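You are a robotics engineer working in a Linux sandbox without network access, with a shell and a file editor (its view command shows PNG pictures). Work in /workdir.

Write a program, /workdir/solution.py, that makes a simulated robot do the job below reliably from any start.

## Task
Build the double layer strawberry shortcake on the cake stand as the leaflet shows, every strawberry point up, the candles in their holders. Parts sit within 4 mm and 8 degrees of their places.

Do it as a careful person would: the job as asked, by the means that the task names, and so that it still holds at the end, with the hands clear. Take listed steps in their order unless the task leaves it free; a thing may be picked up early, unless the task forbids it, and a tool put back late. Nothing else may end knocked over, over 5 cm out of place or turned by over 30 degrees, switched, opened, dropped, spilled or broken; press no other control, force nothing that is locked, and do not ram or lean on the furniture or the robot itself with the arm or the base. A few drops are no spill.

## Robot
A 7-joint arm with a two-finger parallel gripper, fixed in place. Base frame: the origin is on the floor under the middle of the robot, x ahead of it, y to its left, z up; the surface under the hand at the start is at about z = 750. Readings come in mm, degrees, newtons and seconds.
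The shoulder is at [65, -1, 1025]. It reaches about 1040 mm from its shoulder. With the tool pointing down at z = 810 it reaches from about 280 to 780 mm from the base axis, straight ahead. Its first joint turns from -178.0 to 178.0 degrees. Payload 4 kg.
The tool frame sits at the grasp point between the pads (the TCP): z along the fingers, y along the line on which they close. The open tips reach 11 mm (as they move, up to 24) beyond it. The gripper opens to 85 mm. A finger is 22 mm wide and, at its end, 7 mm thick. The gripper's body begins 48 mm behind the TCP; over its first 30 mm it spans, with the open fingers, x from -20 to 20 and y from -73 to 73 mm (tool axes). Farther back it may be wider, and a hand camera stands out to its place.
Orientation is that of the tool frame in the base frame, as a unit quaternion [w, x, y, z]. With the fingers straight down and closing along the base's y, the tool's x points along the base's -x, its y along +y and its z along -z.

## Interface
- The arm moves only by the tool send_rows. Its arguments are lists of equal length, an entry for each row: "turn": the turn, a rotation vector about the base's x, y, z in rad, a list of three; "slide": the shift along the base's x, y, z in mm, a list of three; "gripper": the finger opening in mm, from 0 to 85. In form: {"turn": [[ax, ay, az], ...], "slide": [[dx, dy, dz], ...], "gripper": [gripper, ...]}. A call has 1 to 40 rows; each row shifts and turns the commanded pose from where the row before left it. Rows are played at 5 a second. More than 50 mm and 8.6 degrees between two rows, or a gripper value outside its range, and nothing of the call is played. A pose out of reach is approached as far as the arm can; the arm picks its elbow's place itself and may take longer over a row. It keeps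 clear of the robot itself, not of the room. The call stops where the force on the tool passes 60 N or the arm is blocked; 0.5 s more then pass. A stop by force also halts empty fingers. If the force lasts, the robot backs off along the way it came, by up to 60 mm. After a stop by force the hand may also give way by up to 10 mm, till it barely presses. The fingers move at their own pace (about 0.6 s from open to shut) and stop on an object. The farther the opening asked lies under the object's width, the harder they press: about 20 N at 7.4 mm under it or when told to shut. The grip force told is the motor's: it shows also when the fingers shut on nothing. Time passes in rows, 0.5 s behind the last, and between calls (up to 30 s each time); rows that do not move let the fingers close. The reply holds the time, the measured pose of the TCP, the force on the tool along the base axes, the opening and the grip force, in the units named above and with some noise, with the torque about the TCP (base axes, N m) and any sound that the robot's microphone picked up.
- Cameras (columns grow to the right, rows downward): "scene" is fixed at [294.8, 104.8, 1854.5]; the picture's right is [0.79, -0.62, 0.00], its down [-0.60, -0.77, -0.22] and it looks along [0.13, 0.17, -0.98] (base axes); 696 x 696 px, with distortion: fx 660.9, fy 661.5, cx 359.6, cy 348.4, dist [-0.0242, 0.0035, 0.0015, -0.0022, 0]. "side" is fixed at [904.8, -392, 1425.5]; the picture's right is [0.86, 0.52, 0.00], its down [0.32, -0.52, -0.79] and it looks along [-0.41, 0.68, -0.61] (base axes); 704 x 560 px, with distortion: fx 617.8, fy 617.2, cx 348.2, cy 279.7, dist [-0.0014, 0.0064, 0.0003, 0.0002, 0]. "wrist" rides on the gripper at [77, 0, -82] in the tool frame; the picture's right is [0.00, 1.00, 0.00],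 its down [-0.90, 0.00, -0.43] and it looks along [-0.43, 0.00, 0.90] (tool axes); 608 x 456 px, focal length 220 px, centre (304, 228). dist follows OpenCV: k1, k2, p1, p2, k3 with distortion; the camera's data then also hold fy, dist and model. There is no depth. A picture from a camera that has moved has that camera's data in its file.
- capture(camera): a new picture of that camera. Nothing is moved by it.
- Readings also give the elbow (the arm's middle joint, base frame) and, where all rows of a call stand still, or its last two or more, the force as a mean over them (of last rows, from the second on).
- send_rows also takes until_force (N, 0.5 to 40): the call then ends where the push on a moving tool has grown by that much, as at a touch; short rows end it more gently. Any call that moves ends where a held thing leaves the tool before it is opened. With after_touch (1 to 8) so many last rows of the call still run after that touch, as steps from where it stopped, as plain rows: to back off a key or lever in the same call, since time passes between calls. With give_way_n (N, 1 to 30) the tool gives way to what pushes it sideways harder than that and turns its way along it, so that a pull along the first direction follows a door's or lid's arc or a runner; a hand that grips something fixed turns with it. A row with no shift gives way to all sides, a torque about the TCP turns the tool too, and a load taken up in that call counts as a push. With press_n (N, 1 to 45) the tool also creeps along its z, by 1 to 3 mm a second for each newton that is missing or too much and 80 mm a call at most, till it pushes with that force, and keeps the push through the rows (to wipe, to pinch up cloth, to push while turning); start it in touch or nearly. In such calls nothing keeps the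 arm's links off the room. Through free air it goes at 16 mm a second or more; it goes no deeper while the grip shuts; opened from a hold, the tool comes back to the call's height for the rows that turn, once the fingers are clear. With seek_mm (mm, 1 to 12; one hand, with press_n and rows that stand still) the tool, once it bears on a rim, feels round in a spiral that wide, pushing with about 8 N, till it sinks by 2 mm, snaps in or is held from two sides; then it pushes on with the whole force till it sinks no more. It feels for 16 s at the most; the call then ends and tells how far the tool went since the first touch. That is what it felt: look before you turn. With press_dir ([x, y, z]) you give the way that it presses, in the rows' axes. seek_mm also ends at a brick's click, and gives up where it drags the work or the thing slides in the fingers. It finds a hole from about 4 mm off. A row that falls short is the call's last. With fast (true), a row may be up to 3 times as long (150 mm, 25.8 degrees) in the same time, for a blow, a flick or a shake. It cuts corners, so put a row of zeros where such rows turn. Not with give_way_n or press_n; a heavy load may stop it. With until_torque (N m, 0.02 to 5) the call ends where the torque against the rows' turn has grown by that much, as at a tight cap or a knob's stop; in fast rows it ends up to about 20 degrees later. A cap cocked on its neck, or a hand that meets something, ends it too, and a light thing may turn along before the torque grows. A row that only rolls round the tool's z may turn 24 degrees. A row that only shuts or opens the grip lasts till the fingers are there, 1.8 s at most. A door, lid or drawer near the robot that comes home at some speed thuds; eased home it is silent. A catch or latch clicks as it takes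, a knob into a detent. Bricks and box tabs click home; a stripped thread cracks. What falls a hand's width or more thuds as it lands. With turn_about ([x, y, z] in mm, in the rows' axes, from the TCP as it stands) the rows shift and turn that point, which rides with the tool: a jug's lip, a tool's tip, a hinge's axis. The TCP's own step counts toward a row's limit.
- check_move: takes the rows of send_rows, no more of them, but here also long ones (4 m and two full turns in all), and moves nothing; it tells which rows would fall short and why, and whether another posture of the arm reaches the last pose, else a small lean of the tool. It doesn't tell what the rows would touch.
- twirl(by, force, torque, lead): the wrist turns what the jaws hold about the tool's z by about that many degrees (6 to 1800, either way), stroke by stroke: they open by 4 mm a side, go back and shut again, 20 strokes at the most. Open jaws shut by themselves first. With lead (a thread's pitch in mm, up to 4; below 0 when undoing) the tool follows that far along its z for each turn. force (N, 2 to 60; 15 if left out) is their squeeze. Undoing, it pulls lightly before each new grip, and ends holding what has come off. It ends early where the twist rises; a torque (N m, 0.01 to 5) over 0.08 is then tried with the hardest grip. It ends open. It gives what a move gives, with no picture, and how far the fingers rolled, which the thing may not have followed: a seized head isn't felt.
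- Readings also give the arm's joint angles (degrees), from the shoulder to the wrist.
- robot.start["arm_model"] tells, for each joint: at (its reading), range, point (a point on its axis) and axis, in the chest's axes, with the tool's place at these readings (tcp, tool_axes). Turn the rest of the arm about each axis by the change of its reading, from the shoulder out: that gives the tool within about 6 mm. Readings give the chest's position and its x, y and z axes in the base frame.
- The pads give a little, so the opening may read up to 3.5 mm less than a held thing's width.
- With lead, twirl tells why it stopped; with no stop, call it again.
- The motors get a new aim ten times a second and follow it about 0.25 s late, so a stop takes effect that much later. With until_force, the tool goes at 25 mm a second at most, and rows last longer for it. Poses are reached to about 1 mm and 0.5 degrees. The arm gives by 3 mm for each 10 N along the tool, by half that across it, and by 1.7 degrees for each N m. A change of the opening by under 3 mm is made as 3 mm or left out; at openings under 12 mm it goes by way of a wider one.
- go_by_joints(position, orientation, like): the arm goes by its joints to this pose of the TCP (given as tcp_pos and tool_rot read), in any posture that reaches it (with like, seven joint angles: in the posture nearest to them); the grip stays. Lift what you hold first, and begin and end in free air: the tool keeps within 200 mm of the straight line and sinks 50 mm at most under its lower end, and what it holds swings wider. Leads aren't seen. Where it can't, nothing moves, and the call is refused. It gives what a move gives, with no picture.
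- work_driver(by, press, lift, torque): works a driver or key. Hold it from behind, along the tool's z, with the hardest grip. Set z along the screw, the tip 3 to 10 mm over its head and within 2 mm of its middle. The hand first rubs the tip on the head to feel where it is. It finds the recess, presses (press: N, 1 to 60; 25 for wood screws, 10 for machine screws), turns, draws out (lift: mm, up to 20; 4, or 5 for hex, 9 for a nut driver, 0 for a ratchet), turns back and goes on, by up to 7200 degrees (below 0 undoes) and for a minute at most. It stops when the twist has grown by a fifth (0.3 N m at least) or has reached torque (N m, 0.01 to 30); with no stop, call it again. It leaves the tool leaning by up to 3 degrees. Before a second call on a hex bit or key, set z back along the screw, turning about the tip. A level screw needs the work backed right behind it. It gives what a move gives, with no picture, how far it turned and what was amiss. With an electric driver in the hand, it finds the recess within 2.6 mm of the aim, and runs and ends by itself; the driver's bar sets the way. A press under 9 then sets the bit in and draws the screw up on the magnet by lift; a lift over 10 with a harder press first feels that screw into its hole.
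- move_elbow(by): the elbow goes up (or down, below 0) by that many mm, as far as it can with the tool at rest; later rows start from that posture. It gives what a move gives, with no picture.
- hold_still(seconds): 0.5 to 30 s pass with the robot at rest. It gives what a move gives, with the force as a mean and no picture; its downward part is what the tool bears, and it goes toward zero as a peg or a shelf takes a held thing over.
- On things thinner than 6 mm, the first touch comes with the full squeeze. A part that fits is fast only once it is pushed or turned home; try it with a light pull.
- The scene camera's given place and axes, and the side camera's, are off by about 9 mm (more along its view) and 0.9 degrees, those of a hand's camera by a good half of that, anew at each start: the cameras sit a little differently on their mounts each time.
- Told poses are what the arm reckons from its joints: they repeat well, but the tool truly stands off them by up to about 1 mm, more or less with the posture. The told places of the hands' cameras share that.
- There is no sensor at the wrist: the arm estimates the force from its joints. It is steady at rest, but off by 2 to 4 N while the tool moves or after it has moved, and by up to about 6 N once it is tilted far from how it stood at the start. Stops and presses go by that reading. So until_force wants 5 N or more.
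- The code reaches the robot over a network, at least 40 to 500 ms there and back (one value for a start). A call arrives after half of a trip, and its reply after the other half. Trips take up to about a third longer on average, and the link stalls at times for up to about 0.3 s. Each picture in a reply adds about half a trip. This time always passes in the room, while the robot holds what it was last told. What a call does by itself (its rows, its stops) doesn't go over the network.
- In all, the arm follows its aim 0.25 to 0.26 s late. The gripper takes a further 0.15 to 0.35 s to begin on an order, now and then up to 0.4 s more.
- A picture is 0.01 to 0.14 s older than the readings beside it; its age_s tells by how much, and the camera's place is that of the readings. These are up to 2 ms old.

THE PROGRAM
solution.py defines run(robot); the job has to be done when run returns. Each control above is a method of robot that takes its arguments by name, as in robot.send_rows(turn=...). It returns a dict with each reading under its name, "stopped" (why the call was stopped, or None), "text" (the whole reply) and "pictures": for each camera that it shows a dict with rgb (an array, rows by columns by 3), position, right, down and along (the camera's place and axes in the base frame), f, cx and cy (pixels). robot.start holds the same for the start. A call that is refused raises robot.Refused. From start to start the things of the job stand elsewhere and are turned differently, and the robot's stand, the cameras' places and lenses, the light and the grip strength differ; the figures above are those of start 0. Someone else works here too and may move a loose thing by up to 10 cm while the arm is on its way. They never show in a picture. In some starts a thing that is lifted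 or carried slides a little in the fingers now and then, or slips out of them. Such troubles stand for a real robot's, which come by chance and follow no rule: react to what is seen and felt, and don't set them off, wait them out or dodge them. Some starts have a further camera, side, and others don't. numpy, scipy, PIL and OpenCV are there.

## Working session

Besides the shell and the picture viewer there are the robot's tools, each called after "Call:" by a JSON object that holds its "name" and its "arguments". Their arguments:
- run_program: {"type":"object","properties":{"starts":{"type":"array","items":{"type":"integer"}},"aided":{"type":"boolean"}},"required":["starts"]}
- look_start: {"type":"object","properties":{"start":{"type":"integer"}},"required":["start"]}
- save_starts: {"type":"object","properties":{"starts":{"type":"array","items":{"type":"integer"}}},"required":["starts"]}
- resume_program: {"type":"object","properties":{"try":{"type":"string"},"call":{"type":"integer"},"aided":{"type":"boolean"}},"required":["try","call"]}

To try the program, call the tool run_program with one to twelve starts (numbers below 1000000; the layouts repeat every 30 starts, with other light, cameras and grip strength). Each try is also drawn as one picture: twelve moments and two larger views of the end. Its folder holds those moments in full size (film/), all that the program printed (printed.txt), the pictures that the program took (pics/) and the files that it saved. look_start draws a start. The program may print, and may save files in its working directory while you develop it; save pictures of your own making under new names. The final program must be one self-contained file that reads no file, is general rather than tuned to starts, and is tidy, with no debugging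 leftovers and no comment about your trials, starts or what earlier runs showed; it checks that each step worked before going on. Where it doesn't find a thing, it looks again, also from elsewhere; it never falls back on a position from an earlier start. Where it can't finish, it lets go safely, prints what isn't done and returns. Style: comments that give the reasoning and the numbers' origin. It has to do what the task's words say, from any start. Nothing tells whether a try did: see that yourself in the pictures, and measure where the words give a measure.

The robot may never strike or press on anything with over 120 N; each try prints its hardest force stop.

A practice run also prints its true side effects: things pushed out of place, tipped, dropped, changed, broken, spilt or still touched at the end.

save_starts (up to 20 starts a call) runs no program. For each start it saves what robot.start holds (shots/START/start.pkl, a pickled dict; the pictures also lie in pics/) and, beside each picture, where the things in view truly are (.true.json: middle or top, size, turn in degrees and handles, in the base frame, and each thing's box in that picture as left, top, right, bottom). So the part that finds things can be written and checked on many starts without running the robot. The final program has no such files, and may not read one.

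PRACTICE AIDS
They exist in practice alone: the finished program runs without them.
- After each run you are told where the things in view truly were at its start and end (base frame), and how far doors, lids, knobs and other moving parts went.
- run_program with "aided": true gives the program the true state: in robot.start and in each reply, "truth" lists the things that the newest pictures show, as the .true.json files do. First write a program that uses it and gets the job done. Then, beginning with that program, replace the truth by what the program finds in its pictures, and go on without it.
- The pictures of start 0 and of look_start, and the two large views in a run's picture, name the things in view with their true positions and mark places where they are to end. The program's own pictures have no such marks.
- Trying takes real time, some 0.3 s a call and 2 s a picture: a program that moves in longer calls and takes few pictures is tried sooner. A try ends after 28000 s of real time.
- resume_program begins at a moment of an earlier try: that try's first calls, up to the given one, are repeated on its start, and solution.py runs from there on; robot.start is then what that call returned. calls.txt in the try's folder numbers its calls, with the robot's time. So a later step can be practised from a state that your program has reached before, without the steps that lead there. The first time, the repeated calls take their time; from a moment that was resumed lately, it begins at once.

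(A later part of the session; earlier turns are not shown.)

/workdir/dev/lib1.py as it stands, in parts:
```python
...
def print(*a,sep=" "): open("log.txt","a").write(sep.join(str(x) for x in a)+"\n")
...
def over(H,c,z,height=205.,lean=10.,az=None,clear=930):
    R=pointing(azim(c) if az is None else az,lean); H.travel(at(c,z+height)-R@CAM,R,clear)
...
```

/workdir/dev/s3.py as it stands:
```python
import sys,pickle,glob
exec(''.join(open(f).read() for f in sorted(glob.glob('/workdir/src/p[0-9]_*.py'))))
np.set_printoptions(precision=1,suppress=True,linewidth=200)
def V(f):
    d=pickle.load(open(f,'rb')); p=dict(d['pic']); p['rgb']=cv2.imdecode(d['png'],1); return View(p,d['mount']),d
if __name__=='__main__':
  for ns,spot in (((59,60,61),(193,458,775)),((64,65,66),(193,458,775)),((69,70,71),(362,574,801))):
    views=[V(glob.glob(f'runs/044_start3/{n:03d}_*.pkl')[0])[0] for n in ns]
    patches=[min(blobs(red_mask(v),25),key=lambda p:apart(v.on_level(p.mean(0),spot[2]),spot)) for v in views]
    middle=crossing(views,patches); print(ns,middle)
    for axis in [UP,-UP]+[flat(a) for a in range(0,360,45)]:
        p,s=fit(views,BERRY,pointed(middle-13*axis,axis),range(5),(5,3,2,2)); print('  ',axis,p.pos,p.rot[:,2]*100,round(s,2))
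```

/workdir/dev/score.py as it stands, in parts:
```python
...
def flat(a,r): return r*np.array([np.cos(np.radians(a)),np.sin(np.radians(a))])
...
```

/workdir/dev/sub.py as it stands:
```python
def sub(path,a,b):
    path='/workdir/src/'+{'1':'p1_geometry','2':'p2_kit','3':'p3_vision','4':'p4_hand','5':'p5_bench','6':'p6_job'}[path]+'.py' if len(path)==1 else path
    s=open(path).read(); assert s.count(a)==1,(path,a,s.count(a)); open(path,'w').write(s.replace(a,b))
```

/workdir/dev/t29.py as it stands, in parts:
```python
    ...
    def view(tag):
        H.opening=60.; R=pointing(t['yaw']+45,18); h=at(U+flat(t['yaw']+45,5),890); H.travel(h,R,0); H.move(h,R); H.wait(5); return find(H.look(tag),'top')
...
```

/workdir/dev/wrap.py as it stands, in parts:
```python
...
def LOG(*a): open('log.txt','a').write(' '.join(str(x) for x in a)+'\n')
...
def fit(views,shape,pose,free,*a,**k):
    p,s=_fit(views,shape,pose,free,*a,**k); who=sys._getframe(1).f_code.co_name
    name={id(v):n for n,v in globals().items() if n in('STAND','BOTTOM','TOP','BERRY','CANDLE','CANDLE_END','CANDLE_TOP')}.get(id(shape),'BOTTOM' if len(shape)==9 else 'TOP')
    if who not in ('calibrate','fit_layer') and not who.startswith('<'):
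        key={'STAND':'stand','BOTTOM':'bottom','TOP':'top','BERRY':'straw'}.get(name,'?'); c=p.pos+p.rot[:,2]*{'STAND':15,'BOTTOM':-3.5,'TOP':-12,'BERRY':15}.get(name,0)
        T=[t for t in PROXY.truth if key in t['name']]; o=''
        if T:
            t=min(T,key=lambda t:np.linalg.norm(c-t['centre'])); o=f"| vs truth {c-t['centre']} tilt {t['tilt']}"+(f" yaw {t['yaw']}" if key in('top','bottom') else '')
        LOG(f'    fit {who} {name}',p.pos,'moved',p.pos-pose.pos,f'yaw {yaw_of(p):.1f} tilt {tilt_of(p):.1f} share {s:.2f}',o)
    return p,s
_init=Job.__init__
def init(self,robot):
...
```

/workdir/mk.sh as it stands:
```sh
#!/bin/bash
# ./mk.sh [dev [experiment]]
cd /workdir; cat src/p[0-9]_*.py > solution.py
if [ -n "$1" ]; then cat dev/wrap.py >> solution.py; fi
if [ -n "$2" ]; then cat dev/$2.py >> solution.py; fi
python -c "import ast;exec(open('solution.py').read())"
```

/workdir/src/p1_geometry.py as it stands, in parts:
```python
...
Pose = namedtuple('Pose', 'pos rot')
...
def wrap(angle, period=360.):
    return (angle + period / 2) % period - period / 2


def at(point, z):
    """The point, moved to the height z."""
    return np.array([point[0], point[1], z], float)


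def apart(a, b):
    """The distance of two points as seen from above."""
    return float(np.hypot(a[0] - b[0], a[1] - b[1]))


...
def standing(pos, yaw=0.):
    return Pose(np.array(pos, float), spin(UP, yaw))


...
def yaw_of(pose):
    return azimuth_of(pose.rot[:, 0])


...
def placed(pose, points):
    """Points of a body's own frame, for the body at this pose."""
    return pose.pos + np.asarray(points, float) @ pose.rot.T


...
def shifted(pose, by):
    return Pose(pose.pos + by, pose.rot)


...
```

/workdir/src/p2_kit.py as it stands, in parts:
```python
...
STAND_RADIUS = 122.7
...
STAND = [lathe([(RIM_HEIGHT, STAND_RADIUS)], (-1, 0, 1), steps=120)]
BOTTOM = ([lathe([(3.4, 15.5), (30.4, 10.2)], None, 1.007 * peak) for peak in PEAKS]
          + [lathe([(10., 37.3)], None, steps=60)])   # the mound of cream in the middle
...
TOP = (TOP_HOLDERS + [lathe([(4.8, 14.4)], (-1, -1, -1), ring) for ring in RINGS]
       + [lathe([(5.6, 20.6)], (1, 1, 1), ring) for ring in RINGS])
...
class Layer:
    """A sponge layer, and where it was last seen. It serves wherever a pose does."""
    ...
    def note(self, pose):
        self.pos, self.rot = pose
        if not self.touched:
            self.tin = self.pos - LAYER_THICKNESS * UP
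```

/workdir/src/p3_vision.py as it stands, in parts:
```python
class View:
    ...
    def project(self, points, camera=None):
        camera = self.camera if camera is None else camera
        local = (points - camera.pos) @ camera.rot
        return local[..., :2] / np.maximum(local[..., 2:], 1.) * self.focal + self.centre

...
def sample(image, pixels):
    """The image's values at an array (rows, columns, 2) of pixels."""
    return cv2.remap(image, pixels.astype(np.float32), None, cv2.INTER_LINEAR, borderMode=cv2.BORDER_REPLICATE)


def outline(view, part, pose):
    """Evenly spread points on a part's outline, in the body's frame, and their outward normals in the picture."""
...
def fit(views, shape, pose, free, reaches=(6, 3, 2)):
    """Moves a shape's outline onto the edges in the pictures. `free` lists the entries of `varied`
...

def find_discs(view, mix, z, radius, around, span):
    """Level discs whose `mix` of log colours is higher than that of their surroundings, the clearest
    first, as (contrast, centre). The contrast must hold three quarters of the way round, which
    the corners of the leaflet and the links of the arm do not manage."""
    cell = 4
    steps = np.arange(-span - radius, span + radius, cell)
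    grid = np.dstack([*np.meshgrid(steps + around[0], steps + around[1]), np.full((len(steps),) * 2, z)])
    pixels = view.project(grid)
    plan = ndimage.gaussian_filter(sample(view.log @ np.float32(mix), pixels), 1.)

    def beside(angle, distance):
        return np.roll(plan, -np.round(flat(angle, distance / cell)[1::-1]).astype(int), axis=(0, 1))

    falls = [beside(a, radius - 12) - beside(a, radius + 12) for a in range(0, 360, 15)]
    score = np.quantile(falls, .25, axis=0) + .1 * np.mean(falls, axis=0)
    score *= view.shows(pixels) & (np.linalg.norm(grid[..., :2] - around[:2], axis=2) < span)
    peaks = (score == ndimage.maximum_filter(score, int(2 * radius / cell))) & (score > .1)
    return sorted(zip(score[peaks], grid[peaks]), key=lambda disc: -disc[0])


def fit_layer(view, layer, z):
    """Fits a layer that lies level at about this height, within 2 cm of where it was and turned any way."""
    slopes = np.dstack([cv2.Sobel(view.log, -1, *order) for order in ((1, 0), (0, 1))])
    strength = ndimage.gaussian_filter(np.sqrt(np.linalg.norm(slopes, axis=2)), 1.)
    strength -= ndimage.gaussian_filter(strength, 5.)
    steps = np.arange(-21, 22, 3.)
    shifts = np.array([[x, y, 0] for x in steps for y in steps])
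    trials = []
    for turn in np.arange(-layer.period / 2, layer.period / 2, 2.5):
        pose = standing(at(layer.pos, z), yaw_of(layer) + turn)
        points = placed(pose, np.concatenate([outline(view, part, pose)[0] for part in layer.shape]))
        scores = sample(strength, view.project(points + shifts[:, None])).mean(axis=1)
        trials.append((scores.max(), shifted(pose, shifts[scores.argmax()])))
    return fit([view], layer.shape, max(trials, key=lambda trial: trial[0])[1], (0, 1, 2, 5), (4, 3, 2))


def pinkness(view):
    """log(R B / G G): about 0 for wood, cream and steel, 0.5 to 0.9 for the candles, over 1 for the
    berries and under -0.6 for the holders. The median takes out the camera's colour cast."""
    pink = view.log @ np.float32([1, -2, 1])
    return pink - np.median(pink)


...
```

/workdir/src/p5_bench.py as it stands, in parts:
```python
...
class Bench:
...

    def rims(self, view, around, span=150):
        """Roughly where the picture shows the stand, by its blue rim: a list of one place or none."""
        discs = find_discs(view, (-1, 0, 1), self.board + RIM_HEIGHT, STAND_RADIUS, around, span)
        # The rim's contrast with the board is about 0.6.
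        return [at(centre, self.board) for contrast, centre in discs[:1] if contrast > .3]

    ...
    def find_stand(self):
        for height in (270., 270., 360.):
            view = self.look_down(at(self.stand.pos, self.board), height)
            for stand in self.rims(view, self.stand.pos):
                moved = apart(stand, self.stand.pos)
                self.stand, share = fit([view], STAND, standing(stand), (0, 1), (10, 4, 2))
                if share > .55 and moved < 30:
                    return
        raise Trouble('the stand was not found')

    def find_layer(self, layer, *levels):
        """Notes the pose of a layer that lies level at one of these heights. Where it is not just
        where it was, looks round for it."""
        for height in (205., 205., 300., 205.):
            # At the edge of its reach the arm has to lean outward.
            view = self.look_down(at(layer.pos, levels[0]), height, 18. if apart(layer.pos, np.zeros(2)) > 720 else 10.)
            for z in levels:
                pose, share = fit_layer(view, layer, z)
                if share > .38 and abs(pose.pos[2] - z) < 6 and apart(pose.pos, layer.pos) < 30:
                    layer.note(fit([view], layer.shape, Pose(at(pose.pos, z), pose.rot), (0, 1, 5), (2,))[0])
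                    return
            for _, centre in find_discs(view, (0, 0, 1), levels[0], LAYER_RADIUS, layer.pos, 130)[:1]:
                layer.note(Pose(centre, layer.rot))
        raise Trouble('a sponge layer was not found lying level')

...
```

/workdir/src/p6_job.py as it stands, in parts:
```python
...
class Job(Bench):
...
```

```bash
cd /workdir; python - <<'EOF'
exec(open('dev/sub.py').read())
sub('3','''def find_discs(view, mix, z, radius, around, span):
    """Level discs whose `mix` of log colours is higher than that of their surroundings, the clearest
    first, as (contrast, centre). The contrast must hold three quarters of the way round, which
    the corners of the leaflet and the links of the arm do not manage."""''','''def find_discs(view, mix, z, radius, around, span, hidden=.25):
    """Level discs whose `mix` of log colours is higher than that of their surroundings, the clearest
    first, as (contrast, centre). The contrast must hold all the way round but for the `hidden`
    share, which the corners of the leaflet and the links of the arm do not manage."""''')
sub('3',"np.quantile(falls, .25, axis=0) + .1 * np.mean(falls, axis=0)","np.quantile(falls, hidden, axis=0) + .1 * np.mean(falls, axis=0)")
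sub('5','''    def rims(self, view, around, span=150):''','''    def rims(self, view, around, span=150, hidden=.25):''')
sub('5',"STAND_RADIUS, around, span)\n","STAND_RADIUS, around, span, hidden)\n")
sub('5','''            for stand in self.rims(view, self.stand.pos):
                moved''','''            for stand in self.rims(view, self.stand.pos, hidden=.45):   # a layer may lie across the rim
                moved''')
sub('5',"if share > .55 and moved < 30:","if share > .4 and moved < 30:")
EOF
./mk.sh dev
cat > dev/s7.py <<'EOF'
exec(open('dev/s3.py').read().split("if __name__")[0])
import re,time
from multiprocessing import Pool
def one(r):
    log=open(r+'/log.txt').read(); out=[]; C=[]; over={}
    stand=np.array(list(map(float,re.findall(r'fit find_stand STAND \[(.*?)\]',log)[-1].split())))
    for blk in log.split('\n#')[1:]:
        n=int(blk.split()[0]); head=blk.split('\n')[0]
        m=re.search(r'fit find_layer (TOP|BOTTOM) \[(.*?)\].*?yaw (\S+)',blk)
        if m: over[m[1]]=standing(list(map(float,m[2].split())),float(m[3]))
        if 'find_stand' in head or m and m[1]=='BOTTOM' and apart(over['BOTTOM'].pos,stand)<30:
            v,d=V(glob.glob(f'{r}/{n:03d}_*.pkl')[0]); C+=[(round(float(c),2),round(apart(p,stand))) for c,p in find_discs(v,(-1,0,1),790,STAND_RADIUS,np.array([555,355,0.]),150,.45)[:1]]
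        m=re.search(r'fit (check_berries) (BOTTOM|TOP)',blk)
        if not m: continue
        v,d=V(glob.glob(f'{r}/{n:03d}_*.pkl')[0]); L=Layer(globals()[m[2]],45 if m[2]=='BOTTOM' else 120,0,0); L.note(over[m[2]])
        p,s=fit_layer(v,L,L.pos[2]); out.append((m[2][0],round(apart(p.pos,L.pos),1),round(float(p.pos[2]-L.pos[2]),1),round(float(s),2)))
    return r[5:],out,C
with Pool(8) as p: A=p.map(one,sys.argv[1:])
for a in A: print(*a)
EOF
python dev/s7.py runs/054_*
```

```text
054_start1 [('B', 0.2, 0.6, 0.57), ('T', 0.8, 3.1, 0.54), ('T', 0.8, 4.9, 0.46)] [(0.67, 3), (0.4, 8), (0.44, 6), (0.43, 6)]
054_start10 [('B', 0.5, -5.0, 0.43), ('T', 1.1, 0.2, 0.47), ('T', 0.6, 1.9, 0.43)] [(0.68, 6), (0.41, 7), (0.46, 4)]
054_start11 [] [(0.68, 1)]
054_start13 [('B', 0.5, -4.6, 0.43), ('T', 1.0, -0.6, 0.53), ('T', 2.3, 0.4, 0.45)] [(0.68, 4), (0.44, 5), (0.52, 4), (0.46, 1), (0.48, 1), (0.47, 7)]
054_start17 [('B', 0.7, -1.7, 0.43), ('B', 1.1, -1.7, 0.42), ('T', 0.1, 1.7, 0.57), ('T', 0.5, 3.1, 0.44)] [(0.68, 4), (0.43, 5), (0.46, 7)]
054_start18 [('B', 0.2, 0.4, 0.57), ('T', 1.2, 0.2, 0.48), ('T', 0.4, 0.7, 0.41)] [(0.65, 7), (0.39, 6), (0.41, 6), (0.41, 5)]
054_start2 [('B', 0.9, -6.1, 0.46), ('T', 0.4, 3.5, 0.56), ('T', 0.2, 5.2, 0.47)] [(0.63, 7), (0.39, 2), (0.43, 5), (0.43, 5)]
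054_start3 [('B', 0.3, -4.3, 0.46), ('T', 1.0, -0.6, 0.47), ('T', 0.2, -0.5, 0.42)] [(0.68, 4), (0.44, 4), (0.44, 7)]
054_start4 [('B', 0.6, -4.6, 0.4), ('T', 0.2, 0.3, 0.54), ('T', 1.4, 0.6, 0.45)] [(0.67, 6), (0.43, 7), (0.46, 6), (0.46, 6)]
054_start5 [('B', 0.1, -1.0, 0.63), ('T', 0.3, 1.2, 0.51), ('T', 2.4, 1.7, 0.46)] [(0.65, 7), (0.39, 10), (0.46, 3), (0.42, 3)]
054_start7 [('B', 0.4, -3.6, 0.42), ('T', 0.0, 2.1, 0.55), ('T', 1.0, 4.4, 0.45)] [(0.69, 6), (0.46, 3), (0.5, 5), (0.5, 3)]
054_start8 [('B', 0.3, -1.3, 0.56), ('T', 0.5, 1.9, 0.55), ('T', 0.6, 1.8, 0.44)] [(0.68, 3), (0.41, 3), (0.45, 5), (0.45, 5)]
```

```bash
cd /workdir; cat > dev/s7.py <<'EOF'
exec(open('dev/s3.py').read().split("if __name__")[0])
import re,time
from multiprocessing import Pool
def prom(view,layer,z):
    slopes = np.dstack([cv2.Sobel(view.log, -1, *order) for order in ((1, 0), (0, 1))])
    strength = ndimage.gaussian_filter(np.sqrt(np.linalg.norm(slopes, axis=2)), 1.)
    strength -= ndimage.gaussian_filter(strength, 5.)
    steps = np.arange(-21, 22, 3.)
    shifts = np.array([[x, y, 0] for x in steps for y in steps]); S=[]
    for turn in np.arange(-layer.period / 2, layer.period / 2, 2.5):
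        pose = standing(at(layer.pos, z), yaw_of(layer) + turn)
        points = placed(pose, np.concatenate([outline(view, part, pose)[0] for part in layer.shape]))
        S.append(sample(strength, view.project(points + shifts[:, None])).mean(axis=1))
    S=np.array(S); return (S.max()-S.mean())/S.std(), S.max()
def one(r):
    log=open(r+'/log.txt').read(); out=[]; rng=np.random.default_rng(0)
    for blk in log.split('\n#')[1:]:
        n=int(blk.split()[0])
        m=re.search(r'fit (place_berry|insert_candle|draw_bottom|pinch_holder|find_layer|check_berries) (BOTTOM|TOP) \[(.*?)\].*?yaw (\S+)',blk)
        if not m or '= error' in blk: continue
        v,d=V(glob.glob(f'{r}/{n:03d}_*.pkl')[0]); pose=standing(list(map(float,m[3].split())),float(m[4])); L=Layer(globals()[m[2]],45 if m[2]=='BOTTOM' else 120,0,0)
        T=[t for t in d['truth'] if m[2].lower() in t['name']]
        if not T or apart(T[0]['centre'],pose.pos)>5: continue
        L.note(standing(pose.pos+np.append(rng.uniform(-1.5,1.5,2),0),yaw_of(pose)+rng.uniform(-1.2,1.2))); out.append((m[1]+m[2]+' true',*prom(v,L,L.pos[2])))
        if m[1]=='find_layer': out.append((m[1]+m[2]+' z28',*prom(v,L,L.pos[2]+rng.choice([-28,28]))))
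        L.note(shifted(pose,flat(rng.uniform(0,360),rng.uniform(35,100)))); out.append((m[1]+m[2]+' off',*prom(v,L,L.pos[2])))
    return out
with Pool(8) as p: R=sum(p.map(one,sys.argv[1:]),[])
for k in sorted({x[0] for x in R}): print(k,sum(x[0]==k for x in R),np.quantile([x[1] for x in R if x[0]==k],[0,.02,.1,.5,.9,.98,1]).round(1).tolist(),np.quantile([x[2] for x in R if x[0]==k],[0,.1,.5,.9,1]).round(3).tolist())
EOF
python dev/s7.py runs/054_* runs/061_* runs/060_*
```

```text
check_berriesBOTTOM off 12 [3.3, 3.3, 3.4, 3.8, 4.2, 4.5, 4.5] [0.041, 0.046, 0.052, 0.062, 0.07]
check_berriesBOTTOM true 12 [7.4, 7.4, 7.5, 8.0, 8.5, 8.5, 8.5] [0.115, 0.117, 0.124, 0.13, 0.131]
check_berriesTOP off 22 [2.6, 2.7, 3.0, 3.9, 4.4, 4.5, 4.5] [0.008, 0.017, 0.037, 0.049, 0.053]
check_berriesTOP true 22 [7.9, 8.0, 8.2, 9.0, 10.4, 12.3, 12.6] [0.091, 0.098, 0.112, 0.133, 0.161]
draw_bottomBOTTOM off 29 [2.2, 2.2, 3.6, 5.0, 5.5, 5.6, 5.7] [-0.013, 0.023, 0.045, 0.053, 0.056]
draw_bottomBOTTOM true 29 [6.9, 7.1, 7.5, 8.5, 9.4, 10.6, 11.1] [0.033, 0.037, 0.052, 0.062, 0.065]
find_layerBOTTOM off 76 [3.3, 3.4, 3.8, 4.3, 5.2, 6.0, 7.8] [0.021, 0.027, 0.039, 0.057, 0.06]
find_layerBOTTOM true 76 [12.0, 12.7, 13.5, 16.0, 21.8, 22.0, 22.2] [0.121, 0.138, 0.168, 0.252, 0.274]
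find_layerBOTTOM z28 76 [3.2, 3.3, 3.5, 4.0, 4.7, 5.1, 5.4] [0.025, 0.029, 0.035, 0.047, 0.056]
find_layerTOP off 132 [2.7, 2.8, 3.2, 4.4, 5.4, 5.8, 6.6] [-0.005, 0.015, 0.034, 0.047, 0.057]
find_layerTOP true 132 [8.9, 9.2, 10.5, 12.8, 16.3, 17.2, 17.9] [0.082, 0.101, 0.134, 0.171, 0.188]
find_layerTOP z28 132 [2.5, 3.1, 3.6, 5.6, 6.9, 7.2, 7.4] [0.02, 0.024, 0.045, 0.076, 0.083]
insert_candleTOP off 35 [2.6, 2.7, 3.5, 4.4, 5.0, 5.4, 5.5] [0.013, 0.022, 0.039, 0.057, 0.07]
insert_candleTOP true 35 [6.0, 6.3, 7.1, 8.6, 10.2, 11.7, 11.7] [0.079, 0.084, 0.094, 0.121, 0.129]
pinch_holderTOP off 13 [3.7, 3.7, 3.8, 4.3, 4.6, 4.9, 5.0] [0.025, 0.029, 0.046, 0.05, 0.054]
pinch_holderTOP true 13 [4.8, 5.2, 6.4, 8.7, 10.3, 10.4, 10.4] [0.049, 0.066, 0.089, 0.109, 0.111]
place_berryBOTTOM off 90 [3.0, 3.1, 3.4, 4.1, 5.2, 5.5, 6.5] [0.02, 0.032, 0.052, 0.07, 0.083]
place_berryBOTTOM true 90 [4.6, 5.3, 5.8, 7.9, 9.7, 10.6, 10.6] [0.069, 0.085, 0.114, 0.136, 0.162]
place_berryTOP off 75 [2.4, 2.7, 3.4, 4.3, 5.2, 5.7, 5.8] [0.014, 0.025, 0.042, 0.056, 0.067]
place_berryTOP true 75 [6.8, 7.0, 7.7, 9.8, 11.9, 13.7, 14.9] [0.078, 0.089, 0.112, 0.143, 0.165]
```

```bash
cd /workdir; python - <<'EOF'
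exec(open('dev/sub.py').read())
s=open('src/p3_vision.py').read()
a=s.index('def fit_layer'); b=s.index('def pinkness')
s=s[:a]+'''def fit_layer(view, layer, z):
    """Fits a layer that lies level at this height, within 2 cm of where it was and turned any way.
    Returns its pose, and by how many standard deviations that beats the other poses tried."""
    slopes = np.dstack([cv2.Sobel(view.log, -1, *order) for order in ((1, 0), (0, 1))])
    edginess = ndimage.gaussian_filter(np.sqrt(np.linalg.norm(slopes, axis=2)), 1.)
    edginess -= ndimage.gaussian_filter(edginess, 5.)
    steps = np.arange(-21, 22, 3.)
    shifts = np.array([[x, y, 0] for x in steps for y in steps])
    poses = [standing(at(layer.pos, z), yaw_of(layer) + turn) for turn in np.arange(-layer.period / 2, layer.period / 2, 2.5)]
    outlines = [placed(pose, np.concatenate([outline(view, part, pose)[0] for part in layer.shape])) for pose in poses]
    scores = np.array([sample(edginess, view.project(points + shifts[:, None])).mean(axis=1) for points in outlines])
    turn, shift = np.unravel_index(scores.argmax(), scores.shape)
    pose, _ = fit([view], layer.shape, shifted(poses[turn], shifts[shift]), (0, 1, 5), (4, 3, 2, 2))
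    return pose, (scores.max() - scores.mean()) / scores.std()


'''+s[b:]
open('src/p3_vision.py','w').write(s)
sub('5','''            for z in levels:
                pose, share = fit_layer(view, layer, z)
                if share > .38 and abs(pose.pos[2] - z) < 6 and apart(pose.pos, layer.pos) < 30:
                    layer.note(fit([view], layer.shape, Pose(at(pose.pos, z), pose.rot), (0, 1, 5), (2,))[0])
                    return
''','''            pose, lead = max((fit_layer(view, layer, z) for z in levels), key=lambda fitted: fitted[1])
            if lead > 7:   # the best of thousands of wrong poses has 4 to 6; a bare layer 9 to 22
                layer.note(pose)
                return
''')
sub('dev/wrap.py',"if who not in ('calibrate','fit_layer') and not who.startswith('<'):","if who=='fit_layer': who='find_layer' if sys._getframe(2).f_code.co_name!='approach' else 'approach'\n    if who not in ('calibrate','fit_layer') and not who.startswith('<'):")
sub('dev/wrap.py',"_init=Job.__init__","_fl=fit_layer\ndef fit_layer(*a):\n    r=_fl(*a); LOG(f'    lead {r[1]:.1f} off {apart(r[0].pos,a[1].pos):.1f}'); return r\n_init=Job.__init__")
sub('dev/wrap.py',"sys._getframe(2).f_code.co_name!='approach'","sys._getframe(3).f_code.co_name!='approach'")
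EOF
./mk.sh dev
```

```text
(no output)
```

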